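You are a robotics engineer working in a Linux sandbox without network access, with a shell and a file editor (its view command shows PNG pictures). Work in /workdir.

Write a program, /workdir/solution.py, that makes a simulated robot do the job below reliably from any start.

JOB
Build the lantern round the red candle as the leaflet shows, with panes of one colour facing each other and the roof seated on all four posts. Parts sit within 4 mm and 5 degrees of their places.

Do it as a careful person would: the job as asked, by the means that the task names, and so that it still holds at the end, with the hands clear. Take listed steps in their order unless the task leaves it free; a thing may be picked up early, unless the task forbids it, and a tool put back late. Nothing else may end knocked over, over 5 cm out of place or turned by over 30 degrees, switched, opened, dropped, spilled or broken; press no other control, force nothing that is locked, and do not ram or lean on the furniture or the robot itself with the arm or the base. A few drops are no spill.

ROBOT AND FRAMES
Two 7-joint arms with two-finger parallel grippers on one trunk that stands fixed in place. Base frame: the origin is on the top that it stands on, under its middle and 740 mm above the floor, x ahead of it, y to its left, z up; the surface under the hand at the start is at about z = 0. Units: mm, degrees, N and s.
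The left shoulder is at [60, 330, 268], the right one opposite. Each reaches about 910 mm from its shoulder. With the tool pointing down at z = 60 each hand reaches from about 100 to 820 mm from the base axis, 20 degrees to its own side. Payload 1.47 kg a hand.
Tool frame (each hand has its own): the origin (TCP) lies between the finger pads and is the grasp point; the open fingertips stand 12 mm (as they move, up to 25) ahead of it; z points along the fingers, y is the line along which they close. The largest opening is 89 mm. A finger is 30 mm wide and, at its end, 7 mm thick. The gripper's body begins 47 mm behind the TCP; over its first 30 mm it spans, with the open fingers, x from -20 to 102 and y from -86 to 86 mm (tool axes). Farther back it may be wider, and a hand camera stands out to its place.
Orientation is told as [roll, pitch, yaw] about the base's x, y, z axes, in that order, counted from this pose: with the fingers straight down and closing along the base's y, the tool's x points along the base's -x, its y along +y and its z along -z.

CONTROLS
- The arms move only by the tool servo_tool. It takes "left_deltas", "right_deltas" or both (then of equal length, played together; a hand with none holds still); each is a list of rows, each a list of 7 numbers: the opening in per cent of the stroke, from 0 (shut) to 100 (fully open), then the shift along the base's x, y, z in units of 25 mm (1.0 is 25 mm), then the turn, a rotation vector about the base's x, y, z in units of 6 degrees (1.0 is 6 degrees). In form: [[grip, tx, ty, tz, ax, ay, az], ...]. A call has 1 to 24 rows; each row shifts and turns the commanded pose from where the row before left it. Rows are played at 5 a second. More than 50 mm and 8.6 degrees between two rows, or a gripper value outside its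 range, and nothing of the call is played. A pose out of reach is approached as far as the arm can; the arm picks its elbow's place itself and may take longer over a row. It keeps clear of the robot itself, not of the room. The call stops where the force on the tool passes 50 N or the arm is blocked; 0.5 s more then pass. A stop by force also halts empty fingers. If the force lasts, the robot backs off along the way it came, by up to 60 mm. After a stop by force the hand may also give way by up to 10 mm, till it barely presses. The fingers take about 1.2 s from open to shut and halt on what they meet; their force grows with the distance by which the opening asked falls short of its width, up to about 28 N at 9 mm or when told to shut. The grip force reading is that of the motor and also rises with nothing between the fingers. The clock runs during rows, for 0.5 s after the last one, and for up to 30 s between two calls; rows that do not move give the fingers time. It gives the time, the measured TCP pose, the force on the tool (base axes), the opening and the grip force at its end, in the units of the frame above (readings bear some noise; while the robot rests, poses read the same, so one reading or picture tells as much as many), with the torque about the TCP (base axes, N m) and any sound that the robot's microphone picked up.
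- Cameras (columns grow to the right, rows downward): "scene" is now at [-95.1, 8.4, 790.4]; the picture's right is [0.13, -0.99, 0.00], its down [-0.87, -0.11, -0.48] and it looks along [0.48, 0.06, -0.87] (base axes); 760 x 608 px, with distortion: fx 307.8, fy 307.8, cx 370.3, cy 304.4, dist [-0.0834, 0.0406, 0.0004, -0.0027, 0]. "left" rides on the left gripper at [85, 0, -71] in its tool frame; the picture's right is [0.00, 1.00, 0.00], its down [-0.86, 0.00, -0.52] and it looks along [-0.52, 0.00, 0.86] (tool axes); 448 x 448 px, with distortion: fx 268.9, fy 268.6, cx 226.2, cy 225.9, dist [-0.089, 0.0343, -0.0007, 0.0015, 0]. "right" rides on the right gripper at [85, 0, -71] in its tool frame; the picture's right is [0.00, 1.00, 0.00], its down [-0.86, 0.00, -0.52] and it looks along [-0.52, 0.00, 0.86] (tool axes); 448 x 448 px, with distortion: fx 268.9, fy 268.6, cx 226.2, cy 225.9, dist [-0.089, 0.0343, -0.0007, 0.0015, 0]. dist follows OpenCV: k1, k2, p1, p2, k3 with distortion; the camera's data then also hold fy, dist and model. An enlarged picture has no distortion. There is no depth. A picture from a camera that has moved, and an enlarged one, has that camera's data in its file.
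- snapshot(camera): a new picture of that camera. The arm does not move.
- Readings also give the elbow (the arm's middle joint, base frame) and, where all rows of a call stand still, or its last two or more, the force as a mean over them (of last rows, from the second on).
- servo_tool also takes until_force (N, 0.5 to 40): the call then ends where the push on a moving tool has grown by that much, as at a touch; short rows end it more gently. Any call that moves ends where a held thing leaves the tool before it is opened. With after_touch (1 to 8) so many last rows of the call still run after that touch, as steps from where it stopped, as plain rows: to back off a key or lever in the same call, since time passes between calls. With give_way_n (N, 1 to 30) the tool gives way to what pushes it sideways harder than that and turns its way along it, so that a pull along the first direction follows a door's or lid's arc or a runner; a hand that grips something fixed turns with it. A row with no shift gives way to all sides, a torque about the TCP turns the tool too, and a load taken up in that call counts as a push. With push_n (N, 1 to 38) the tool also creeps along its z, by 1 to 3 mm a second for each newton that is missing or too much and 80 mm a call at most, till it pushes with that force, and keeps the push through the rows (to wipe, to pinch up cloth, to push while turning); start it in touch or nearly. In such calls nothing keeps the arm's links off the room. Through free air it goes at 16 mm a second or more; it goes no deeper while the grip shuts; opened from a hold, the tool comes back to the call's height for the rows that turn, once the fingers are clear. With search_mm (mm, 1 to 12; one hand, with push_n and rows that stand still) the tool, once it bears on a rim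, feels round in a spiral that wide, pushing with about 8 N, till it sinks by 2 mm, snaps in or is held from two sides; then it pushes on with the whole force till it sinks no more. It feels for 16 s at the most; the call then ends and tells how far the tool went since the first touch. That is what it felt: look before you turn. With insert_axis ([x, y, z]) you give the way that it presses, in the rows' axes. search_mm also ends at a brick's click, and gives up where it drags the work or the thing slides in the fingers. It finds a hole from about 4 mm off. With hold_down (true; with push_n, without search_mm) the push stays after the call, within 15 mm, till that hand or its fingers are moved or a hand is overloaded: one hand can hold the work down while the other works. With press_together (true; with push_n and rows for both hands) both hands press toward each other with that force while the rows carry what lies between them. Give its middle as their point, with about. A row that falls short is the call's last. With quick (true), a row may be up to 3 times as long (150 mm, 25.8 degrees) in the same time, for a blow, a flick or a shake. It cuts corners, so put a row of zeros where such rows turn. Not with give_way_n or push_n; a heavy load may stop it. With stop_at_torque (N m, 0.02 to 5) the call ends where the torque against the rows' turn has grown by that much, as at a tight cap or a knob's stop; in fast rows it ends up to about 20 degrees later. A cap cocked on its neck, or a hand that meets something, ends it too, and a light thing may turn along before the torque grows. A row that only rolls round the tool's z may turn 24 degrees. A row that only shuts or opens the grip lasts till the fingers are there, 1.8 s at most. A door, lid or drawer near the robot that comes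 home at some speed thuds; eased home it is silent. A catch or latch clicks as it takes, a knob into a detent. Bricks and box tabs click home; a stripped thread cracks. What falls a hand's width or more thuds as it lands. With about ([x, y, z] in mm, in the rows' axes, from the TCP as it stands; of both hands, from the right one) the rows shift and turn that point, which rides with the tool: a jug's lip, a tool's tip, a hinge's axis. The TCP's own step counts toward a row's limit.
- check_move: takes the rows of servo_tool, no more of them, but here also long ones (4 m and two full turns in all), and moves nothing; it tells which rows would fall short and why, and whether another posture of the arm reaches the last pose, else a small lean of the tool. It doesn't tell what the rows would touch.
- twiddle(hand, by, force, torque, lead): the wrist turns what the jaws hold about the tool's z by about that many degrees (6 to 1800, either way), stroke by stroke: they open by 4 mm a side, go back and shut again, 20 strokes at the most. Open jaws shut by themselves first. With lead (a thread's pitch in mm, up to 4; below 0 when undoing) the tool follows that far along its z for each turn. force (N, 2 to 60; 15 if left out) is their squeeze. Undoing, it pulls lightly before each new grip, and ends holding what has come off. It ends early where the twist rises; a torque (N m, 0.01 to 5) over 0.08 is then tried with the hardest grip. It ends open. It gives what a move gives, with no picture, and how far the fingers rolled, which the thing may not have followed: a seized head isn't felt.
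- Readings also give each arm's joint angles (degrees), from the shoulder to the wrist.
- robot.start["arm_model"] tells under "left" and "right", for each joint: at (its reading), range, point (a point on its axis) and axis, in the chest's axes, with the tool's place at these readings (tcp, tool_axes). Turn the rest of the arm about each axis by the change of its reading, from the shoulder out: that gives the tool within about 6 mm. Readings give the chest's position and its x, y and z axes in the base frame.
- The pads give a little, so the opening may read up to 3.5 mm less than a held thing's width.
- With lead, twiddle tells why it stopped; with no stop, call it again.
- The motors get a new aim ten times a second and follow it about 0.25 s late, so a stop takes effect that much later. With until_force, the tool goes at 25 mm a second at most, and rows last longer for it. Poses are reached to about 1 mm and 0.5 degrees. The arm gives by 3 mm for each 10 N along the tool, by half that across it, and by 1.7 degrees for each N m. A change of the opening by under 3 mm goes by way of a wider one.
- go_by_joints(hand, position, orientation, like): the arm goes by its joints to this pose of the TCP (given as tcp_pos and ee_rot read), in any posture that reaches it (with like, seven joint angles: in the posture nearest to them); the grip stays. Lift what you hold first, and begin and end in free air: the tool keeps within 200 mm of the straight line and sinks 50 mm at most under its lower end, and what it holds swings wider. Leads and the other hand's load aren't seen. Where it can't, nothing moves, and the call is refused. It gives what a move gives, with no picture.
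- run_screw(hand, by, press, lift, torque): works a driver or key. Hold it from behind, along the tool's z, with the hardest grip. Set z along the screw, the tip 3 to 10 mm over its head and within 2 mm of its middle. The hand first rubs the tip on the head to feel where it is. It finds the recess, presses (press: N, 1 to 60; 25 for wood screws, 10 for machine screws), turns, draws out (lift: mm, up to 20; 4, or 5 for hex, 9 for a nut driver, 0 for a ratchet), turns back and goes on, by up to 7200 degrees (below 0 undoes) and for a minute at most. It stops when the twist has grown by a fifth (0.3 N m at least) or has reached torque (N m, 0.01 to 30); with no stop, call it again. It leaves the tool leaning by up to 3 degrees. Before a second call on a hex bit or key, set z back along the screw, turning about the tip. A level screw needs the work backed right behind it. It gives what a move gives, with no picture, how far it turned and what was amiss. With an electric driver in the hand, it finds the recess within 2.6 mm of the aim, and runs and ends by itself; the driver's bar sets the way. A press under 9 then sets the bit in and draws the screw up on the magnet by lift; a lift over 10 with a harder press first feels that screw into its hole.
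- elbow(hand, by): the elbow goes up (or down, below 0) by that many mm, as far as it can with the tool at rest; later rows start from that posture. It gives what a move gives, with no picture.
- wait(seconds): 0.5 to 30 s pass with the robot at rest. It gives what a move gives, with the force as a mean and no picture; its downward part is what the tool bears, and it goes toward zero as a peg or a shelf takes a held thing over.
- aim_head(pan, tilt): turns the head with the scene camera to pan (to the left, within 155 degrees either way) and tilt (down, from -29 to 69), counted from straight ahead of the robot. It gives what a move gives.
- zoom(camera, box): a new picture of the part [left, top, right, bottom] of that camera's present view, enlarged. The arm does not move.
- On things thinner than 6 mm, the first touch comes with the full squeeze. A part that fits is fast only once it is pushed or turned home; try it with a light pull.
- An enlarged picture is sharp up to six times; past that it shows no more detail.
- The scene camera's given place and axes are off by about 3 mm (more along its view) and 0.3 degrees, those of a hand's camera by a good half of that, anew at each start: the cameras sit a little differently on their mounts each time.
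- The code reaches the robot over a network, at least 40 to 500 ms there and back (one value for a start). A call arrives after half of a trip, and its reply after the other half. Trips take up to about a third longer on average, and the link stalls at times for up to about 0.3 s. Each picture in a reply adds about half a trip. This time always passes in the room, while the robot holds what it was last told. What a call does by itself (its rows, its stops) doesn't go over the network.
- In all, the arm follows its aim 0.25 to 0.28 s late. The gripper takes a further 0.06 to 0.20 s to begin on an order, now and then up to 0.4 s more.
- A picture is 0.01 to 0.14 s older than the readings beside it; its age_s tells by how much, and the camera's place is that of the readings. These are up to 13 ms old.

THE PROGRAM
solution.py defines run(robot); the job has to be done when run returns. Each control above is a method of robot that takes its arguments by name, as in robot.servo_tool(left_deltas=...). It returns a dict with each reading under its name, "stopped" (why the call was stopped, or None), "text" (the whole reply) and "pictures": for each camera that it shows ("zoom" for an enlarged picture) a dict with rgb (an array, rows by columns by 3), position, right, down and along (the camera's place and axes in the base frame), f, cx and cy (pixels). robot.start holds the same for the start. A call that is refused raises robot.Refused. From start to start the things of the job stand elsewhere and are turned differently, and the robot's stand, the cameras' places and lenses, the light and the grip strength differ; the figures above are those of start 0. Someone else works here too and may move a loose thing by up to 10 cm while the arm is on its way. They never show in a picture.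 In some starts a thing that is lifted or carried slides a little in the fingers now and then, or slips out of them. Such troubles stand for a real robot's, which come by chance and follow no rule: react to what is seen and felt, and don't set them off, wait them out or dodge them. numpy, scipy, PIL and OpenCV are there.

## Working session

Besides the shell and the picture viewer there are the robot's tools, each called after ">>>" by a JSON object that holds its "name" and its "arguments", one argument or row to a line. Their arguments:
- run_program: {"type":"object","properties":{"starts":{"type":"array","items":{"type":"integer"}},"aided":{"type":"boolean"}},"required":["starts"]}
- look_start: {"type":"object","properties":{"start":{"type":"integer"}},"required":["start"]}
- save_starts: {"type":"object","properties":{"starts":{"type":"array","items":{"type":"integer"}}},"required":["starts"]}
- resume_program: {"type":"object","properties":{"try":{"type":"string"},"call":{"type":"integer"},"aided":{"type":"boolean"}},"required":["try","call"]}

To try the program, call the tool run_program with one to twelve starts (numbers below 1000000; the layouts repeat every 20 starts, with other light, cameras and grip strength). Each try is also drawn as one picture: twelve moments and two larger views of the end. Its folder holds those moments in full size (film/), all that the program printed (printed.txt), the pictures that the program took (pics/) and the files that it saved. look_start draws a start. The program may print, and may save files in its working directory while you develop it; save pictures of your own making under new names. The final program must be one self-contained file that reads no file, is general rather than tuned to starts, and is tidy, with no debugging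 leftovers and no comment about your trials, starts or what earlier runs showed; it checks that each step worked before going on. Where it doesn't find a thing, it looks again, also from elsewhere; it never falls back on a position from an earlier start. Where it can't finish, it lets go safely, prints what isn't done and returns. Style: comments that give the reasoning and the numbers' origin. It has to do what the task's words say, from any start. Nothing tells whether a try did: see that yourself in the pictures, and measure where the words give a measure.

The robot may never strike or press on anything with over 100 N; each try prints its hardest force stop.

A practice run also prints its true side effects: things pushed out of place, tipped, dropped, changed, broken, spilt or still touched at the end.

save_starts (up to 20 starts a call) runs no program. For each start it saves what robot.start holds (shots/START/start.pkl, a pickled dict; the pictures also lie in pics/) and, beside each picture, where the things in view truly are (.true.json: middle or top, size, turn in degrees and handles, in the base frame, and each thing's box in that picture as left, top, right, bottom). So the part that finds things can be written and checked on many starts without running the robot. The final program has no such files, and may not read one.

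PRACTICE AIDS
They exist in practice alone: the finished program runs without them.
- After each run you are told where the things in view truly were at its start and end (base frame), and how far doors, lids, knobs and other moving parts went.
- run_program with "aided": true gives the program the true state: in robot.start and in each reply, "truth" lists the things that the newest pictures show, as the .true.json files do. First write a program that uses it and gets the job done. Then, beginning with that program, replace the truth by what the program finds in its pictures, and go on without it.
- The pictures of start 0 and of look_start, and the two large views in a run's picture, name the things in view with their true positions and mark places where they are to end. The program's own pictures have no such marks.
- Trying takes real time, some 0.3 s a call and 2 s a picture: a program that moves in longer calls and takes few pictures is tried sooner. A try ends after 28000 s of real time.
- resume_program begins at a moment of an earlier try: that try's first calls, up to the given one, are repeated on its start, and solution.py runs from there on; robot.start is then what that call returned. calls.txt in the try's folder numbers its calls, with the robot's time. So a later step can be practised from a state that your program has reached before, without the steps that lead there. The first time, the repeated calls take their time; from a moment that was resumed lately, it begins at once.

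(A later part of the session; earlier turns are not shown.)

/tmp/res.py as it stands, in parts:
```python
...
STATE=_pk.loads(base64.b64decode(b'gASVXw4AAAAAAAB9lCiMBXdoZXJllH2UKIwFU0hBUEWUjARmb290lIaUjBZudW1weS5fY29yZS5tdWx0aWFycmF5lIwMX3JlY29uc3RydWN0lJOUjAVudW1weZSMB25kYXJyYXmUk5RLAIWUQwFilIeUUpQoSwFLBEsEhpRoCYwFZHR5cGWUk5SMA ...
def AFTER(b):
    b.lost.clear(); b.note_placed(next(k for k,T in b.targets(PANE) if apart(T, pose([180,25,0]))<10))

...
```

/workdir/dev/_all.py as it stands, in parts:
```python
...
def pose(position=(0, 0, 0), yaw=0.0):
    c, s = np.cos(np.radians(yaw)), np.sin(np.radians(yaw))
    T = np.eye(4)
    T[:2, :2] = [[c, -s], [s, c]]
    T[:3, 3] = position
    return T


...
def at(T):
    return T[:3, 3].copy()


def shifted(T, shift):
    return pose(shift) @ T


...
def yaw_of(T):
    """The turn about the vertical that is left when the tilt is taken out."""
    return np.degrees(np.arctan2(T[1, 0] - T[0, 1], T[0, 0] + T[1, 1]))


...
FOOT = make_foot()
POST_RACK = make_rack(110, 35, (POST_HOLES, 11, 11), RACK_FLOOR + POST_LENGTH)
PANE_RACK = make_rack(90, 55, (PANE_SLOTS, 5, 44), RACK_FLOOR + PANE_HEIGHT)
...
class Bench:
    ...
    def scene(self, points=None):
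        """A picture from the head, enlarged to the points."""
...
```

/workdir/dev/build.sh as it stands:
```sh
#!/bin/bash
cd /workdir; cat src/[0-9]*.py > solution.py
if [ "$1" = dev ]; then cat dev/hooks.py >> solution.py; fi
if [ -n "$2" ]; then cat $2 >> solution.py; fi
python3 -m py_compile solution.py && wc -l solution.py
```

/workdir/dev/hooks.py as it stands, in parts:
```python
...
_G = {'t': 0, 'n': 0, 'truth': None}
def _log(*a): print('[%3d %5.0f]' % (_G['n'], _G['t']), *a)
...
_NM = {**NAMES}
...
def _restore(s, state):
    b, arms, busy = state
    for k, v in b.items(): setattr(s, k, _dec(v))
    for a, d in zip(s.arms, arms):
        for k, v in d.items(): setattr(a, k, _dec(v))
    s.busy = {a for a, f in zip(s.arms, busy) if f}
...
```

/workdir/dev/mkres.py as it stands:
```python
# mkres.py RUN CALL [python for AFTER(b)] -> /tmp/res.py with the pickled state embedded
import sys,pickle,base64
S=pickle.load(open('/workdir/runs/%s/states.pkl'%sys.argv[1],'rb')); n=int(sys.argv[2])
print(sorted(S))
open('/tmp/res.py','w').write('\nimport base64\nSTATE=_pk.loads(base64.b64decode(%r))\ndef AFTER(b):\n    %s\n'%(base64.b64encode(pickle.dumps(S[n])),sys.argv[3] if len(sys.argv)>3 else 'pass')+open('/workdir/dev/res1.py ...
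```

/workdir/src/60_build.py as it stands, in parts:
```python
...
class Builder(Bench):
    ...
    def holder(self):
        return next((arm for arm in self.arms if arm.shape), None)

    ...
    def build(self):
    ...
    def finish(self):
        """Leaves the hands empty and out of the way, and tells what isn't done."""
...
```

>>> {"name": "resume_program", "arguments": {
  "try": "028_start39",
  "call": 506
}}

```text
start 39: the program ran to its end; ended at 689 s after 0 calls; force stops 0; side effects: none; picture: runs/030_start39/film.png
truly, at the start (base frame, mm): lantern foot middle [224.0, 42.0, 12.0], turned 18.0 degrees; pillar candle middle [-65.0, 79.0, 40.0], turned 78.0 degrees; grooved post middle [197.0, 345.0, 83.0], turned 96.0 degrees; grooved post middle [203.0, 290.0, 83.0], turned -174.0 degrees; grooved post middle [208.0, 235.0, 83.0], turned 6.0 degrees; grooved post middle [214.0, 180.0, 83.0], turned -174.0 degrees; amber pane middle [251.0, -204.0, 68.0], turned 0.0 degrees; frosted pane middle [251.0, -248.0, 68.0], turned 0.0 degrees; amber pane middle [252.0, -336.0, 68.0], turned 0.0 degrees; frosted pane middle [251.0, -289.0, 68.0], turned 0.0 degrees; lantern roof middle [24.0, -168.0, 33.0], turned -141.0 degrees; leaflet middle [431.0, 22.0, 133.0], turned -89.0 degrees; pane block middle [251.0, -269.0, 15.0], turned -90.0 degrees; wooden lid middle [438.0, 420.0, 79.0], turned -96.0 degrees; post block middle [206.0, 263.0, 15.0], turned -84.0 degrees; candle middle [438.0, 420.0, 40.0], turned -96.0 degrees
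truly, at the end (base frame, mm): lantern foot middle [224.0, 42.0, 12.0], turned 18.0 degrees; pillar candle middle [224.0, 42.0, 56.0], turned 152.0 degrees; grooved post middle [164.0, 73.0, 83.0], turned -71.0 degrees; grooved post middle [285.0, 11.0, 83.0], turned 108.0 degrees; grooved post middle [194.0, -19.0, 83.0], turned 18.0 degrees; grooved post middle [255.0, 102.0, 83.0], turned -162.0 degrees; amber pane middle [208.0, 88.0, 84.0], turned 18.0 degrees; frosted pane middle [251.0, -248.0, 68.0], turned 0.0 degrees; amber pane middle [239.0, -4.0, 84.0], turned 18.0 degrees; frosted pane middle [178.0, 28.0, 84.0], turned 109.0 degrees; lantern roof middle [24.0, -168.0, 33.0], turned -141.0 degrees; leaflet middle [431.0, 22.0, 133.0], turned -89.0 degrees; post block middle [206.0, 263.0, 15.0], turned -84.0 degrees; wooden lid middle [438.0, 420.0, 79.0], turned -96.0 degrees; wooden lid middle [463.0, 515.0, 79.0], turned -82.0 degrees; pane block middle [251.0, -269.0, 15.0], turned -90.0 degrees
                              ~~~^^^^^^^^^^^^^^^
  File "solution.py", line 871, in __init__
    picture = robot.start["pictures"][side]
              ~~~~~~~~~~~~~~~~~~~~~~~^^^^^^
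KeyError: 'left'

[  0     0] END
```

```bash
cd /workdir; cat > dev/res1.py <<'E'

def _run0(robot):
    st = dict(robot.r.wait(seconds=0.5)); st['pictures'] = {s: robot.r.snapshot(camera=s)['pictures'][s] for s in ('left', 'right')}
    robot.start = st; _G['p'] = 2
    b = Builder(robot); _restore(b, STATE); b.scene(); AFTER(b)
    try: b.build()
    finally: b.finish()
E
python3 dev/mkres.py 028_start39 506 "b.lost.clear(); b.note_placed(next(k for k,T in b.targets(PANE) if apart(T, pose([180,25,0]))<10))"; dev/build.sh dev /tmp/res.py
```

```text
[0, 86, 133, 151, 174, 196, 226, 260, 292, 310, 329, 349, 377, 407, 424, 454, 473, 506, 595, 615, 646, 782]
2395 solution.py
```

>>> {"name": "resume_program", "arguments": {
  "try": "028_start39",
  "call": 506
}}

```text
start 39: the program ran to its end; ended at 839 s after 111 calls; force stops 0; side effects: none; picture: runs/031_start39/film.png
truly, at the start (base frame, mm): lantern foot middle [224.0, 42.0, 12.0], turned 18.0 degrees; pillar candle middle [-65.0, 79.0, 40.0], turned 78.0 degrees; grooved post middle [197.0, 345.0, 83.0], turned 96.0 degrees; grooved post middle [203.0, 290.0, 83.0], turned -174.0 degrees; grooved post middle [208.0, 235.0, 83.0], turned 6.0 degrees; grooved post middle [214.0, 180.0, 83.0], turned -174.0 degrees; amber pane middle [251.0, -204.0, 68.0], turned 0.0 degrees; frosted pane middle [251.0, -248.0, 68.0], turned 0.0 degrees; amber pane middle [252.0, -336.0, 68.0], turned 0.0 degrees; frosted pane middle [251.0, -289.0, 68.0], turned 0.0 degrees; lantern roof middle [24.0, -168.0, 33.0], turned -141.0 degrees; leaflet middle [431.0, 22.0, 133.0], turned -89.0 degrees; pane block middle [251.0, -269.0, 15.0], turned -90.0 degrees; wooden lid middle [438.0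, 420.0, 79.0], turned -96.0 degrees; post block middle [206.0, 263.0, 15.0], turned -84.0 degrees; candle middle [438.0, 420.0, 40.0], turned -96.0 degrees
truly, at the end (base frame, mm): lantern foot middle [224.0, 42.0, 12.0], turned 18.0 degrees; pillar candle middle [224.0, 42.0, 56.0], turned 152.0 degrees; grooved post middle [163.0, 73.0, 83.0], turned -72.0 degrees; grooved post middle [194.0, -19.0, 83.0], turned 18.0 degrees; grooved post middle [255.0, 102.0, 83.0], turned -162.0 degrees; amber pane middle [208.0, 88.0, 84.0], turned 18.0 degrees; frosted pane middle [178.0, 28.0, 84.0], turned 109.0 degrees; lantern roof middle [225.0, 43.0, 181.0], turned -162.0 degrees; wooden lid middle [438.0, 420.0, 79.0], turned -96.0 degrees; wooden lid middle [463.0, 515.0, 79.0], turned -82.0 degrees; candle middle [438.0, 420.0, 40.0], turned -96.0 degrees; candle middle [463.0, 515.0, 40.0], turned -82.0 degrees; pane block middle [251.0, -269.0, 15.0], turned -90.0 degrees
The lantern is built.
[108   839] END
```

```bash
cd /workdir; head -16 runs/031_start39/log.txt | cut -c1-200
```

```text
[  1     0] @state
[  1     0] >> straighten
[  4   692]   fit <genexpr> foot s1.00 n97 d [-0.26 -0.13  0.   -0.   -0.    0.01] at [225.9  41.5   0. ] 18.2
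[  4   692]   fit <genexpr> foot s1.00 n97 d [-0.26 -0.13  0.   -0.   -0.    0.01] at [225.9  41.5   0. ] 18.2
[  5   692]   fit <genexpr> post s0.92 n92 d [ 0.06 -0.46 -0.12 -0.2  -0.07  0.08] at [195.4 -19.5 157.9] 18.2
[  5   692]   fit <genexpr> post s0.93 n92 d [ 0.06 -0.45 -0.09 -0.27 -0.08  0.08] at [195.4 -19.5 157.9] 18.2
[  5   692] >> fetch_pane
[ 11   699]   fit <genexpr> pane block s0.97 n164 d [ 0.04 -0.02 -0.    0.    0.   -0.2 ] at [ 252.5 -268.6   -0. ] 90.2
[ 11   699]   fit <genexpr> pane block s0.97 n164 d [ 0.04 -0.02 -0.    0.    0.   -0.2 ] at [ 252.5 -268.6   -0. ] 90.2
[ 12   699]   fit <genexpr> pane s0.08 n119 d [ 0.86 -0.01 -0.   -0.04 -0.16  0.16] at [ 251.9 -338.4  127.9] -179.6
[ 12   699]   fit <genexpr> pane s0.08 n119 d [-1.26  0.05  0.01 -0.    0.18 -0.31] at [ 254.  -330.9  127.9] 179.9
[ 12   699]   fit <genexpr> pane s0.05 n119 d [ 0.83 -0.09  0.02 -0.14 -0.07  0.13] at [ 251.8 -294.3  128. ] -179.6
[ 12   699]   fit <genexpr> pane s0.13 n119 d [ 0.5  -0.74 -0.03  0.01 -0.01  0.56] at [ 252.  -286.1  127.9] -179.2
[ 12   699]   fit <genexpr> pane s0.84 n119 d [-0.05 -0.37  0.01  0.31 -0.07 -0.15] at [ 252.4 -250.1  128. ] -179.9
[ 12   699]   fit <genexpr> pane s0.18 n119 d [ 1.82  0.54  0.02  0.33 -0.18 -0.1 ] at [ 250.5 -243.4  128. ] -179.9
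[ 12   699]   fit <genexpr> pane s0.06 n119 d [-1.05  0.01 -0.   -0.02  0.19  0.24] at [ 253.3 -206.4  127.9] -179.5
```

```bash
cd /workdir; python3 dev/mkres.py 028_start39 506 "b.lost.clear(); b.note_placed(next(k for k,T in b.targets(PANE) if apart(T, pose([180,25,0]))<10)); L=Builder.leans; Builder.leans=lambda s,k: True; [b.straighten((POST,i)) for i in range(4)]; Builder.leans=L"; dev/build.sh dev /tmp/res.py
```

```text
[0, 86, 133, 151, 174, 196, 226, 260, 292, 310, 329, 349, 377, 407, 424, 454, 473, 506, 595, 615, 646, 782]
2395 solution.py
```

>>> {"name": "resume_program", "arguments": {
  "try": "028_start39",
  "call": 506
}}

```text
start 39: the program ran to its end; ended at 895 s after 147 calls; force stops 0; side effects: none; picture: runs/032_start39/film.png
truly, at the start (base frame, mm): lantern foot middle [224.0, 42.0, 12.0], turned 18.0 degrees; pillar candle middle [-65.0, 79.0, 40.0], turned 78.0 degrees; grooved post middle [197.0, 345.0, 83.0], turned 96.0 degrees; grooved post middle [203.0, 290.0, 83.0], turned -174.0 degrees; grooved post middle [208.0, 235.0, 83.0], turned 6.0 degrees; grooved post middle [214.0, 180.0, 83.0], turned -174.0 degrees; amber pane middle [251.0, -204.0, 68.0], turned 0.0 degrees; frosted pane middle [251.0, -248.0, 68.0], turned 0.0 degrees; amber pane middle [252.0, -336.0, 68.0], turned 0.0 degrees; frosted pane middle [251.0, -289.0, 68.0], turned 0.0 degrees; lantern roof middle [24.0, -168.0, 33.0], turned -141.0 degrees; leaflet middle [431.0, 22.0, 133.0], turned -89.0 degrees; pane block middle [251.0, -269.0, 15.0], turned -90.0 degrees; wooden lid middle [438.0, 420.0, 79.0], turned -96.0 degrees; post block middle [206.0, 263.0, 15.0], turned -84.0 degrees; candle middle [438.0, 420.0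, 40.0], turned -96.0 degrees
truly, at the end (base frame, mm): lantern foot middle [224.0, 42.0, 12.0], turned 18.0 degrees; pillar candle middle [224.0, 42.0, 56.0], turned 152.0 degrees; grooved post middle [164.0, 73.0, 83.0], turned -72.0 degrees; grooved post middle [193.0, -19.0, 83.0], turned 18.0 degrees; grooved post middle [255.0, 102.0, 83.0], turned -162.0 degrees; amber pane middle [209.0, 87.0, 84.0], turned 18.0 degrees; frosted pane middle [178.0, 28.0, 84.0], turned 108.0 degrees; lantern roof middle [225.0, 42.0, 181.0], turned -162.0 degrees; wooden lid middle [438.0, 420.0, 79.0], turned -96.0 degrees; wooden lid middle [463.0, 515.0, 79.0], turned -82.0 degrees; candle middle [438.0, 420.0, 40.0], turned -96.0 degrees; candle middle [463.0, 515.0, 40.0], turned -82.0 degrees; pane block middle [251.0, -269.0, 15.0], turned -90.0 degrees
The lantern is built.
[144   895] END
```

```bash
cd /workdir
sed -n 1,40p runs/032_start39/log.txt | grep -v "pane" | cut -c1-170
```

```text
[  1     0] >> straighten
[  4   692]   fit <genexpr> foot s1.00 n98 d [-0.39 -0.18  0.   -0.   -0.    0.01] at [225.7  41.4   0. ] 18.2
[  4   692]   fit <genexpr> foot s1.00 n98 d [-0.39 -0.19  0.   -0.   -0.    0.01] at [225.7  41.4   0. ] 18.2
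[  5   692]   fit <genexpr> post s0.95 n90 d [ 0.14  0.08 -0.09 -0.18 -0.07  0.07] at [195.2 -19.1 157.9] 18.2
[  5   692]   fit <genexpr> post s0.95 n90 d [ 0.14  0.1  -0.07 -0.25 -0.07  0.06] at [195.2 -19.1 157.9] 18.2
[ 11   703]   fit <genexpr> post s0.94 n100 d [-0.14  0.58 -0.17 -0.28 -0.06  0.47] at [194.8 -18.7 157.8] 18.6
[ 11   703]   fit <genexpr> post s0.94 n100 d [-0.14  0.59 -0.14 -0.32 -0.06  0.47] at [194.8 -18.7 157.9] 18.6
[ 11   703] >> straighten
[ 14   707]   fit <genexpr> foot s0.99 n119 d [-0.31  0.44  0.    0.   -0.   -0.  ] at [225.3  41.7   0. ] 18.2
[ 14   707]   fit <genexpr> foot s0.99 n119 d [-0.31  0.44  0.    0.   -0.   -0.  ] at [225.3  41.7   0. ] 18.2
[ 15   707]   fit <genexpr> post s0.85 n78 d [ 0.25 -0.23  0.17  0.02 -0.02  0.07] at [286.   11.4 158.2] 108.2
[ 15   707]   fit <genexpr> post s0.91 n78 d [ 0.25 -0.39  0.23  0.58 -0.02  0.1 ] at [286.2  11.4 158.2] 108.3
[ 21   719]   fit <genexpr> post s0.84 n78 d [-0.04 -0.57  0.16 -0.02 -0.01 -0.06] at [286.4  11.2 158.2] 108.1
[ 21   719]   fit <genexpr> post s0.84 n78 d [-0.04 -0.57  0.17 -0.07 -0.01 -0.07] at [286.4  11.2 158.2] 108.1
[ 21   719] >> straighten
[ 24   721]   fit <genexpr> foot s0.99 n134 d [-0.01 -0.22 -0.   -0.   -0.   -0.02] at [225.4  41.5  -0. ] 18.1
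[ 24   721]   fit <genexpr> foot s0.99 n134 d [-0.01 -0.22 -0.   -0.   -0.   -0.02] at [225.4  41.5  -0. ] 18.1
[ 25   721]   fit <genexpr> post s0.84 n78 d [-0.26  0.14  0.14  0.01  0.01 -0.16] at [256.3 102.  158.1] -162.0
[ 25   721]   fit <genexpr> post s0.87 n78 d [ 0.2   0.13  0.01 -0.    1.37 -0.25] at [255.9 101.8 158. ] -162.1
[ 31   732]   fit <genexpr> post s0.84 n78 d [-0.36 -0.14  0.21  0.07  0.05 -0.36] at [256.3 102.3 158.2] -162.2
[ 31   732]   fit <genexpr> post s0.85 n78 d [ 0.14 -0.19 -0.06  0.24  1.32 -0.07] at [255.8 102.2 157.9] -161.9
[ 31   732] >> straighten
[ 34   734]   fit <genexpr> foot s1.00 n60 d [ 0.47 -0.02 -0.   -0.   -0.    0.03] at [225.8  41.6  -0. ] 18.2
[ 34   734]   fit <genexpr> foot s0.97 n62 d [ 0.48 -0.02 -0.   -0.   -0.    0.03] at [225.8  41.6  -0. ] 18.2
[ 35   734]   fit <genexpr> post s0.87 n74 d [-0.24 -0.4  -0.26 -0.04 -0.02 -0.25] at [164.8  72.3 157.7] -72.1
[ 35   734]   fit <genexpr> post s0.93 n74 d [-0.25 -0.74 -0.35  1.47  0.01 -0.28] at [164.5  72.2 157.7] -72.1
[ 41   746]   fit <genexpr> post s0.90 n74 d [-0.4  -0.35 -0.02 -0.03  0.03  0.28] at [164.8  72.5 158. ] -71.6
[ 41   746]   fit <genexpr> post s0.92 n74 d [-0.4  -0.68 -0.08  1.28  0.05  0.29] at [164.5  72.4 157.9] -71.5
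[ 41   746] @state
```

```bash
cd /workdir; cat > dev/drill_moved.py <<'E'

_adv2 = Builder.advance
_done = set()
_rng = np.random.default_rng(5)
def _advance2(s):
    n = len(s.placed); hold = s.holder() is not None
    for tag, shape in (((0, True), FOOT), ((2, False), POST_RACK), ((3, True), FOOT), ((5, False), PANE_RACK), ((6, True), FOOT), ((7, False), PANE_RACK), ((8, True), FOOT), ((9, False), FOOT), ((9, True), FOOT)):
        if s.surveyed and tag == (n, hold) and tag not in _done:
            _done.add(tag); a = _rng.uniform(0, 6.28); d = _rng.choice([12, 25, 50, 80])
            T = s.where[shape]; s.where[shape] = shifted(T, d * np.array([np.cos(a), np.sin(a), 0])) @ pose(yaw=_rng.uniform(-20, 20))
            _log('DROP belief', _NM[shape], d, at(T), '%.1f' % yaw_of(T))
    return _adv2(s)
Builder.advance = _advance2
E
dev/build.sh dev dev/drill_moved.py
```

```text
2396 solution.py
```

>>> {"name": "run_program", "arguments": {
  "starts": [2,8,13]
}}

```text
start 2: the program ran to its end; ended at 1175 s after 828 calls; force stops 0; side effects: none; picture: runs/033_start2/film.png
truly, at the start (base frame, mm): lantern foot middle [429.0, 8.0, 12.0], turned -84.0 degrees; pillar candle middle [250.0, -118.0, 40.0], turned 34.0 degrees; grooved post middle [346.0, 389.0, 83.0], turned 98.0 degrees; grooved post middle [354.0, 335.0, 83.0], turned -172.0 degrees; grooved post middle [362.0, 280.0, 83.0], turned 8.0 degrees; grooved post middle [370.0, 226.0, 83.0], turned -172.0 degrees; amber pane middle [451.0, -167.0, 68.0], turned 5.0 degrees; frosted pane middle [455.0, -211.0, 68.0], turned 5.0 degrees; amber pane middle [463.0, -298.0, 68.0], turned 5.0 degrees; frosted pane middle [458.0, -251.0, 68.0], turned 5.0 degrees; lantern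 roof middle [256.0, 90.0, 33.0], turned 70.0 degrees; post block middle [358.0, 308.0, 15.0], turned -82.0 degrees; pane block middle [457.0, -231.0, 15.0], turned -85.0 degrees; leaflet middle [637.0, 0.0, 133.0], turned -90.0 degrees; wooden lid middle [638.0, 420.0, 79.0], turned -96.0 degrees; candle middle [638.0, 420.0, 40.0], turned -96.0 degrees
truly, at the end (base frame, mm): lantern foot middle [430.0, 8.0, 12.0], turned -84.0 degrees; pillar candle middle [429.0, 7.0, 56.0], turned 37.0 degrees; grooved post middle [482.0, -35.0, 83.0], turned 95.0 degrees; grooved post middle [377.0, 51.0, 83.0], turned -83.0 degrees; grooved post middle [387.0, -45.0, 83.0], turned 4.0 degrees; grooved post middle [472.0, 60.0, 83.0], turned -174.0 degrees; frosted pane middle [477.0, 12.0, 84.0], turned -84.0 degrees; amber pane middle [434.0, -40.0, 84.0], turned 6.0 degrees; frosted pane middle [382.0, 4.0, 84.0], turned -85.0 degrees; lantern roof middle [429.0, 7.0, 181.0], turned 96.0 degrees; post block middle [358.0, 308.0, 15.0], turned -82.0 degrees; wooden lid middle [638.0, 420.0, 79.0], turned -96.0 degrees
Trouble: the pane block isn't where it was.
Trouble: the foot isn't where it was.
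Trouble: no fitting pane is to be made out in its block.
Trouble: the foot isn't where it was.
Trouble: the foot isn't where it was.
The lantern is built.
[828  1175] END

start 8: the program ran to its end; ended at 1189 s after 721 calls; force stops 0; side effects: none; picture: runs/033_start8/film.png
truly, at the start (base frame, mm): lantern foot middle [427.0, 41.0, 12.0], turned -96.0 degrees; pillar candle middle [375.0, -97.0, 40.0], turned -123.0 degrees; grooved post middle [472.0, 377.0, 83.0], turned 77.0 degrees; grooved post middle [460.0, 323.0, 83.0], turned 167.0 degrees; grooved post middle [447.0, 270.0, 83.0], turned -13.0 degrees; grooved post middle [435.0, 216.0, 83.0], turned 167.0 degrees; amber pane middle [436.0, -217.0, 68.0], turned 1.0 degrees; frosted pane middle [437.0, -261.0, 68.0], turned 1.0 degrees; amber pane middle [438.0, -349.0, 68.0], turned 1.0 degrees; frosted pane middle [438.0, -301.0, 68.0], turned 1.0 degrees; lantern roof middle [172.0, -175.0, 33.0], turned -133.0 degrees; post block middle [453.0, 297.0, 15.0], turned -103.0 degrees; pane block middle [437.0, -281.0, 15.0], turned -89.0 degrees; leaflet middle [637.0, 0.0, 133.0], turned -90.0 degrees; wooden lid middle [638.0, 420.0, 79.0], turned -96.0 degrees; candle middle [638.0, 420.0, 40.0], turned -96.0 degrees
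truly, at the end (base frame, mm): lantern foot middle [427.0, 41.0, 12.0], turned -96.0 degrees; pillar candle middle [427.0, 40.0, 56.0], turned -134.0 degrees; grooved post middle [385.0, 93.0, 83.0], turned -96.0 degrees; grooved post middle [374.0, -2.0, 83.0], turned -6.0 degrees; grooved post middle [480.0, 83.0, 83.0], turned 174.0 degrees; amber pane middle [432.0, 89.0, 84.0], turned -6.0 degrees; frosted pane middle [380.0, 46.0, 84.0], turned 84.0 degrees; lantern roof middle [428.0, 41.0, 181.0], turned -96.0 degrees; post block middle [453.0, 297.0, 15.0], turned -103.0 degrees; pane block middle [437.0, -281.0, 15.0], turned -89.0 degrees; wooden lid middle [638.0, 420.0, 79.0], turned -96.0 degrees
Trouble: the pane block isn't where it was.
Trouble: the foot isn't where it was.
Trouble: the foot isn't where it was.
Trouble: the foot isn't where it was.
Trouble: the foot isn't where it was.
The lantern is built.
[721  1188] END

start 13: the program ran to its end; ended at 1567 s after 946 calls; force stops 0; side effects: none; picture: runs/033_start13/film.png
truly, at the start (base frame, mm): lantern foot middle [302.0, -29.0, 12.0], turned -148.0 degrees; pillar candle middle [100.0, 126.0, 40.0], turned -115.0 degrees; grooved post middle [362.0, 293.0, 83.0], turned 92.0 degrees; grooved post middle [364.0, 238.0, 83.0], turned -178.0 degrees; grooved post middle [366.0, 183.0, 83.0], turned 2.0 degrees; grooved post middle [368.0, 128.0, 83.0], turned -178.0 degrees; amber pane middle [414.0, -209.0, 68.0], turned -2.0 degrees; frosted pane middle [413.0, -253.0, 68.0], turned -2.0 degrees; amber pane middle [410.0, -341.0, 68.0], turned -2.0 degrees; frosted pane middle [412.0, -294.0, 68.0], turned -2.0 degrees; lantern roof middle [210.0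, -238.0, 33.0], turned 97.0 degrees; pane block middle [412.0, -273.0, 15.0], turned -92.0 degrees; post block middle [365.0, 210.0, 15.0], turned -88.0 degrees; leaflet middle [587.0, -50.0, 133.0], turned -90.0 degrees; wooden lid middle [588.0, 370.0, 79.0], turned -96.0 degrees; candle middle [588.0, 370.0, 40.0], turned -96.0 degrees
truly, at the end (base frame, mm): lantern foot middle [302.0, -29.0, 12.0], turned -148.0 degrees; pillar candle middle [302.0, -29.0, 56.0], turned -117.0 degrees; grooved post middle [235.0, -15.0, 83.0], turned -58.0 degrees; grooved post middle [368.0, -44.0, 83.0], turned 122.0 degrees; grooved post middle [287.0, -96.0, 83.0], turned 32.0 degrees; grooved post middle [316.0, 37.0, 83.0], turned -148.0 degrees; amber pane middle [276.0, 11.0, 84.0], turned 33.0 degrees; frosted pane middle [341.0, -3.0, 84.0], turned -57.0 degrees; amber pane middle [328.0, -70.0, 84.0], turned 32.0 degrees; frosted pane middle [261.0, -54.0, 84.0], turned -58.0 degrees; lantern roof middle [301.0, -30.0, 181.0], turned 32.0 degrees; wooden lid middle [588.0, 370.0, 79.0], turned -96.0 degrees; wooden lid middle [613.0, 465.0, 79.0], turned -82.0 degrees; pane block middle [412.0, -273.0, 15.0], turned -92.0 degrees; post block middle [365.0, 210.0, 15.0], turned -88.0 degrees; candle middle [588.0, 370.0, 40.0], turned -96.0 degrees
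Trouble: the foot isn't where it was.
Trouble: the foot isn't where it was.
Trouble: the roof doesn't go into its place.
Trouble: the roof doesn't go into its place.
Trouble: the foot isn't where it was.
The lantern is built.
[946  1567] END
```

```bash
cd /workdir; for s in 2 8 13; do echo == $s; grep "DROP\|^Trouble\|recognise foot\|recognise p\|seated False\|straighten" runs/033_start$s/log.txt | cut -c1-140 | sed -n '4,60p'; done
```

```text
== 2
[ 77    97] DROP belief foot 12 [430.     6.95   0.  ] 5.9
[167   230] DROP belief post block 80 [358.15 307.03   0.  ] 98.3
Trouble: no fitting post is to be made out in its block.
Trouble: the post block isn't where it was.
[302   411]   fit recognise post block s0.97 n192 d [-1.08  3.   -3.86 -0.33  0.03  0.1 ] at [359.5 308.7  -3.9] 98.6
[321   434] DROP belief foot 50 [429.64   7.31   0.  ] 5.8
Trouble: the foot isn't where it was.
[331   447]   fit recognise foot s0.98 n174 d [ 1.93 -2.12 -1.88 -0.18 -0.13 -2.34] at [432.4   8.1  -1.9] 6.2
[401   556] DROP belief pane block 25 [ 461.16 -230.66    0.  ] 95.7
Trouble: the pane block isn't where it was.
[420   578]   fit recognise pane block s0.99 n192 d [ 2.67  2.7  -1.58 -0.24  0.18 -0.34] at [ 461.2 -230.7   -1.6] 95.7
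[479   668] DROP belief foot 80 [429.76   6.16   0.  ] 5.8
Trouble: the foot isn't where it was.
[490   682]   fit recognise foot s0.27 n187 d [-0.15  6.25 -2.57 -0.02 -0.04  0.32] at [-116.7 -303.5   -2.6] 0.3
[491   682]   fit recognise foot s0.09 n214 d [ 1.47  3.67 -1.72 -0.   -0.01 -4.22] at [-220.2 -303.7   -1.7] 0.3
[492   682]   fit recognise foot s0.04 n110 d [-0.87 -0.72 -0.2   0.   -0.    0.69] at [22.3 -5.4 -0.2] 45.2
[495   690]   fit recognise foot s0.20 n162 d [ 3.56  1.01 -1.49  0.05  0.    2.66] at [-117.2 -286.7   -1.5] 90.2
[496   690]   fit recognise foot s0.79 n168 d [ 2.49 -2.31 -0.29 -0.05 -0.59 -0.82] at [432.8   9.6  -0.3] 6.2
[526   746] DROP belief pane block 12 [ 456.16 -232.13    0.  ] 95.3
Trouble: no fitting pane is to be made out in its block.
[613   898] DROP belief foot 12 [429.48   6.63   0.  ] 5.8
[642   946] DROP belief foot 25 [429.36   6.79   0.  ] 5.8
Trouble: the foot isn't where it was.
[653   957]   fit recognise foot s0.20 n162 d [ 3.65  1.01 -1.3   0.05  0.02  2.66] at [-117.2 -286.6   -1.3] 90.2
[654   957]   fit recognise foot s0.07 n179 d [-3.49 -0.8   0.72 -0.    0.02  1.64] at [-103.7 -288.7    0.7] 28.6
[655   957]   fit recognise foot s0.17 n148 d [ 0.21  1.41  0.37 -0.05 -0.03  0.31] at [-117.3 -271.5    0.4] 0.3
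[658   964]   fit recognise foot s0.20 n162 d [ 3.61  1.01 -1.36  0.05  0.    2.67] at [-117.2 -286.6   -1.4] 90.2
[659   964]   fit recognise foot s0.04 n187 d [-0.97  0.63 -0.35  0.01  0.   -1.1 ] at [-102.1 -286.3   -0.4] 25.9
[660   964]   fit recognise foot s0.15 n158 d [-0.02  3.8  -1.22 -0.02  0.01  0.33] at [-117.2 -266.8   -1.2] 0.3
[663   971]   fit recognise foot s0.21 n188 d [-1.17  3.93 -1.05 -0.04 -0.    1.84] at [-119.5 -326.    -1.1] 0.3
[664   971]   fit recognise foot s0.06 n111 d [ 4.64 -2.42  0.82  0.   -0.01  0.82] at [25.9  0.7  0.8] 50.3
[665   971]   fit recognise foot s0.16 n165 d [-0.17 -3.15 -0.78  0.02 -0.01  0.39] at [-123.1  248.9   -0.8] 0.4
[668   979]   fit recognise foot s0.10 n218 d [ 3.68  0.7  -0.85 -0.01  0.01 -1.21] at [-263.4 -307.2   -0.8] 0.3
[669   979]   fit recognise foot s0.26 n187 d [-0.62  4.95 -2.16 -0.02 -0.03  0.33] at [-117.  -307.1   -2.2] 0.3
[670   979]   fit recognise foot s0.03 n119 d [ 4.66  0.27  0.12 -0.   -0.    1.7 ] at [24.2  2.1  0.1] 47.7
[675   987]   fit recognise foot s0.25 n126 d [ 0.51  3.84  3.13 -0.04 -0.03  5.56] at [-114.7  636.8    3.1] 90.1
[680   992]   fit recognise foot s0.27 n139 d [ 0.82  8.36 -6.45 -0.08  0.06  6.6 ] at [785.1 138.8  -6.5] 88.1
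[687   998]   fit recognise foot s0.98 n171 d [ 1.09 -0.48  0.39 -0.23 -0.3   0.28] at [430.8   7.5   0.4] 5.8
[709  1030] DROP belief foot 80 [429.88   7.2    0.  ] 5.8
Trouble: the foot isn't where it was.
[720  1045]   fit recognise foot s0.09 n217 d [ 2.93  0.68 -0.89 -0.01  0.   -1.22] at [-264.2 -307.2   -0.9] 0.3
[721  1045]   fit recognise foot s0.24 n197 d [ 0.44  5.61 -2.13 -0.02 -0.04  1.83] at [-117.  -307.1   -2.1] 0.3
[722  1045]   fit recognise foot s0.04 n120 d [-1.29 -1.33 -0.28  0.01 -0.   -0.91] at [21.3 -5.7 -0.3] 49.1
[725  1052]   fit recognise foot s0.19 n163 d [-1.23  4.89 -1.85 -0.02  0.03  1.68] at [-117.2 -286.7   -1.9] 0.2
[726  1052]   fit recognise foot s0.09 n203 d [ 5.27 -0.48  0.27 -0.01  0.   -2.65] at [ -95.6 -295.2    0.3] 16.8
[727  1052]   fit recognise foot s0.16 n161 d [-0.64  2.46 -0.45 -0.02 -0.   -1.18] at [-117.3 -264.5   -0.5] 0.3
[730  1060]   fit recognise foot s0.24 n182 d [-0.15  2.86 -0.46 -0.03 -0.    0.33] at [-119.5 -325.7   -0.5] 0.3
[731  1060]   fit recognise foot s0.07 n115 d [ 3.04 -2.33  0.64  0.   -0.    0.64] at [28.   0.5  0.6] 54.6
[732  1060]   fit recognise foot s0.17 n167 d [ 0.17 -4.41 -1.    0.03 -0.    0.39] at [-123.   245.1   -1. ] 0.4
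[735  1067]   fit recognise foot s0.09 n229 d [ 2.88  0.82 -0.78 -0.    0.    0.27] at [-264.2 -307.2   -0.8] 0.3
[736  1067]   fit recognise foot s0.24 n196 d [ 0.48  5.45 -2.23 -0.02 -0.02  1.82] at [-117.1 -307.2   -2.2] 0.3
[737  1067]   fit recognise foot s0.03 n118 d [ 4.45  0.63  0.08 -0.    0.02  0.68] at [25.9  2.4  0.1] 49.2
[741  1074]   fit recognise foot s0.15 n20 d [-0.84 -1.09  0.82  0.   -0.   -0.89] at [-239.   283.3    0.8] 23.6
[742  1074]   fit recognise foot s0.00 n27 d [-0.06 -0.08  0.11 -0.   -0.   -0.15] at [-36.6 -94.7   0.1] 58.3
[743  1074]   fit recognise foot s0.05 n153 d [ 0.19  3.08  0.75  0.02 -0.04  0.34] at [-201.9  488.4    0.8] 44.8
[747  1080]   fit recognise foot s0.19 n139 d [-5.69 -6.34  2.83  0.05 -0.06 -7.61] at [751.4  18.4   2.8] 40.9
[748  1080]   fit recognise foot s0.00 n27 d [ 0.03 -0.1  -0.1  -0.    0.   -0.26] at [-79.4 -45.5  -0.1] 66.7
== 8
[ 76   115] DROP belief foot 12 [426.71  41.11   0.  ] 83.9
[136   221] DROP belief post block 80 [453.31 297.6    0.  ] 77.1
Trouble: the post block isn't where it was.
[146   230]   fit recognise post block s0.97 n192 d [-3.32  2.19 -2.63 -0.38 -0.36  0.22] at [459.7 302.   -2.6] 77.2
[197   322] DROP belief foot 50 [427.18  41.23   0.  ] 83.9
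Trouble: the foot isn't where it was.
[206   334]   fit recognise foot s0.95 n225 d [-0.06 -2.69 -2.65 -0.18  0.05 -0.55] at [433.2  45.1  -2.6] 83.9
[259   433] DROP belief pane block 25 [ 444.43 -277.03    0.  ] 91.3
Trouble: the pane block isn't where it was.
[276   455]   fit recognise pane block s0.99 n192 d [ 1.    2.22 -3.63 -0.27 -0.13 -0.24] at [ 444.4 -277.    -3.6] 91.3
[337   561] DROP belief foot 80 [427.   41.5   0. ] 83.9
Trouble: the foot isn't where it was.
[348   578]   fit recognise foot s0.10 n214 d [ 5.13  0.09 -2.5   0.01 -0.01 -0.44] at [-196.4 -299.7   -2.5] 90.1
[349   578]   fit recognise foot s0.88 n164 d [ 1.06 -3.04 -3.23 -0.3   0.02  0.89] at [433.7  45.1  -3.2] 83.9
[381   645] DROP belief pane block 12 [ 437.25 -280.36    0.  ] 91.0
[444   753] DROP belief foot 12 [427.09  41.81   0.  ] 83.8
Trouble: the foot isn't where it was.
[456   771]   fit recognise foot s0.09 n222 d [ 5.14 -0.44 -2.46 -0.01 -0.01 -0.41] at [-195.9 -299.7   -2.5] 90.1
[457   771]   fit recognise foot s0.15 n167 d [-2.57 -0.2   0.42 -0.02 -0.01  3.14] at [-114.8 -307.4    0.4] 0.1
[458   771]   fit recognise foot s0.10 n213 d [-0.84  3.98 -1.06 -0.06 -0.01  1.59] at [-198.4 -327.    -1.1] 0.1
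[461   782]   fit recognise foot s0.00 n144 d [ 0.68 -0.11  0.23 -0.    0.    1.18] at [-117.1  537.     0.2] 42.7
[462   782]   fit recognise foot s0.17 n159 d [-0.49  3.3  -0.48 -0.01 -0.    0.13] at [-117.4 -171.4   -0.5] 0.1
[463   782]   fit recognise foot s0.04 n196 d [ 0.03 -2.26  0.37  0.01  0.01 -3.54] at [ -95.9 -180.7    0.4] 27.0
[466   792]   fit recognise foot s0.17 n155 d [-0.57 -2.54 -0.46  0.01 -0.    0.19] at [-116.9  165.9   -0.5] 0.2
[467   792]   fit recognise foot s0.20 n198 d [-0.69  6.58 -1.89 -0.05 -0.06  0.1 ] at [-115.3 -322.3   -1.9] 0.1
[468   792]   fit recognise foot s0.12 n132 d [ 4.53 -1.73 -0.33  0.03  0.04  3.04] at [37.3  4.1 -0.3] 62.5
[471   801]   fit recognise foot s0.09 n232 d [ 0.57  3.55 -1.96  0.01  0.01  0.07] at [-208.  -301.1   -2. ] 0.1
[472   801]   fit recognise foot s0.24 n198 d [-0.08  7.01 -2.19 -0.04 -0.05  0.63] at [-114.5 -301.    -2.2] 0.1
[473   801]   fit recognise foot s0.17 n217 d [ 0.55  4.28 -0.18 -0.12  0.01  1.62] at [-209.1 -328.    -0.2] 0.1
[479   815]   fit recognise foot s0.83 n30 d [-0.22  0.36 -0.15  0.01  0.    1.55] at [-117.7   93.    -0.2] 0.1
[480   815]   fit recognise foot s0.17 n114 d [ 0.02  0.96  0.61  0.   -0.    0.09] at [419.1 702.3   0.6] 0.1
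[481   815]   fit recognise foot s0.29 n94 d [-1.32 -0.82  1.61 -0.04 -0.03 -3.81] at [-205.5  454.6    1.6] 0.2
[486   822]   fit recognise foot s0.39 n83 d [ 0.85  0.1  -1.21  0.02  0.01 -0.02] at [-119.9  227.3   -1.2] -0.0
[493   830]   fit recognise foot s0.00 n34 d [-0.   -0.05 -0.01  0.    0.   -0.04] at [ 222.4 -379.3   -0. ] 81.5
[494   830]   fit recognise foot s0.24 n137 d [ 1.86  0.7  -1.64 -0.    0.02 -0.02] at [-118.7  131.6   -1.6] -0.0
[495   830]   fit recognise foot s0.63 n196 d [-6.27 -0.93 -0.07 -0.09 -0.04 -0.53] at [427.   40.8  -0.1] 84.0
[532   898] DROP belief foot 25 [427.33  41.64   0.  ] 83.8
Trouble: the foot isn't where it was.
[543   909]   fit recognise foot s0.10 n231 d [ 2.8  -2.8  -1.66  0.01 -0.01  1.07] at [-206.4 -300.9   -1.7] 90.1
[544   909]   fit recognise foot s0.22 n196 d [-1.48  7.11 -2.59 -0.04 -0.06  1.63] at [-114.5 -301.2   -2.6] 0.1
[545   909]   fit recognise foot s0.15 n212 d [ 0.45  4.17 -0.39 -0.11  0.01  1.63] at [-209.2 -328.1   -0.4] 0.1
[548   920]   fit recognise foot s0.17 n155 d [ 0.22  3.26 -0.52 -0.03 -0.    0.13] at [-117.4 -165.3   -0.5] 0.1
[549   920]   fit recognise foot s0.03 n186 d [ 0.41 -3.58  0.35  0.02 -0.01 -1.68] at [ -98.4 -193.9    0.3] 19.8
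[550   920]   fit recognise foot s0.02 n213 d [ 2.14 -3.47  0.41  0.01  0.02 -1.85] at [-107.6 -153.7    0.4] 32.7
[553   929]   fit recognise foot s0.22 n186 d [-0.49  5.46 -1.65 -0.03 -0.04  0.1 ] at [-115.4 -322.3   -1.6] 0.1
[554   929]   fit recognise foot s0.16 n156 d [-0.62 -2.94 -0.48  0.02  0.    0.2 ] at [-117.   167.8   -0.5] 0.2
[555   929]   fit recognise foot s0.05 n127 d [ 0.75  0.08  0.   -0.   -0.05  1.28] at [32.2  2.6  0. ] 60.8
[558   938]   fit recognise foot s0.09 n232 d [ 0.88  3.49 -1.92  0.    0.01  0.06] at [-207.2 -301.    -1.9] 0.1
[559   938]   fit recognise foot s0.24 n195 d [-0.34  6.87 -2.54 -0.02 -0.04  1.63] at [-114.5 -301.1   -2.5] 0.1
[560   938]   fit recognise foot s0.15 n215 d [-0.84  4.42 -0.01 -0.14  0.01  1.59] at [-210.6 -327.9   -0. ] 0.1
[566   950]   fit recognise foot s0.23 n64 d [-0.54  0.59  0.52  0.03  0.    2.86] at [  0.6 -26.5   0.5] 55.4
[567   950]   fit recognise foot s0.06 n32 d [-1.13  0.01  1.02  0.   -0.    0.47] at [222.2  39.4   1. ] 85.0
[568   950]   fit recognise foot s0.08 n131 d [-4.72 -1.25 -0.96 -0.   -0.02 -2.22] at [130.8 727.3  -1. ] 49.3
[574   960]   fit recognise foot s0.26 n163 d [-1.57  0.46  1.69  0.07 -0.09 -5.14] at [790.6  36.4   1.7] 63.4
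[575   960]   fit recognise foot s0.23 n98 d [-1.95  1.89  1.74 -0.06 -0.   -3.69] at [ -3.8 -23.4   1.7] 37.8
[576   960]   fit recognise foot s0.00 n23 d [-0.01 -0.4   0.29  0.    0.    0.34] at [-69.7 -50.4   0.3] 1.8
[583   969]   fit recognise foot s0.03 n38 d [ 0.4   0.01 -0.41 -0.    0.01 -0.24] at [ 222.3 -378.2   -0.4] 82.8
== 13
[ 92   127] DROP belief foot 12 [301.32 -29.87   0.  ] 32.5
[167   256] DROP belief post block 80 [364.84 210.24   0.  ] 92.2
Trouble: the post block isn't where it was.
[179   269]   fit recognise post block s0.91 n192 d [-3.24  2.   -2.86 -0.24 -0.14 -0.43] at [365.3 208.1  -2.9] 92.6
[237   368] DROP belief foot 50 [301.14 -29.79   0.  ] 32.5
Trouble: the foot isn't where it was.
[248   386]   fit recognise foot s0.98 n229 d [ 1.82 -0.53 -0.48 -0.35  0.21 -0.46] at [301.1 -32.8  -0.5] 32.5
[301   488] DROP belief pane block 25 [ 409.61 -275.34    0.  ] 88.2
Trouble: the pane block isn't where it was.
[322   514]   fit recognise pane block s0.99 n192 d [2.   3.17 1.66 0.   0.38 1.21] at [ 411.9 -276.9    1.7] 88.2
[384   626] DROP belief foot 80 [300.68 -30.1    0.  ] 32.5
Trouble: the foot isn't where it was.
[395   642]   fit recognise foot s0.96 n187 d [ 1.28 -1.04 -0.32 -0.32  0.24 -0.46] at [301.1 -32.8  -0.3] 32.5
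[427   707] DROP belief pane block 12 [ 411.04 -273.55    0.  ] 88.1
[489   815] DROP belief foot 12 [300.6  -29.75   0.  ] 32.5
[519   870] DROP belief foot 25 [300.65 -29.97   0.  ] 32.5
Trouble: the foot isn't where it was.
[534   887]   fit recognise foot s0.00 n88 d [ 0.24 -0.09  0.    0.    0.   -0.27] at [-111.6  701.4    0. ] 28.2
[535   887]   fit recognise foot s0.96 n188 d [ 1.64 -2.77 -0.22 -0.29  0.18 -0.43] at [301.  -32.8  -0.2] 32.6
[556   926] DROP belief foot 80 [300.77 -29.75   0.  ] 32.6
Trouble: the roof doesn't go into its place.
Trouble: the roof doesn't go into its place.
Trouble: the foot isn't where it was.
[902  1487]   fit recognise foot s0.00 n87 d [ 0.4   0.18  0.25 -0.    0.    0.17] at [-111.6  701.7    0.3] 28.7
[903  1487]   fit recognise foot s0.95 n187 d [ 1.9  -0.89 -0.24 -0.31  0.2  -0.44] at [301.2 -32.7  -0.2] 32.6
```

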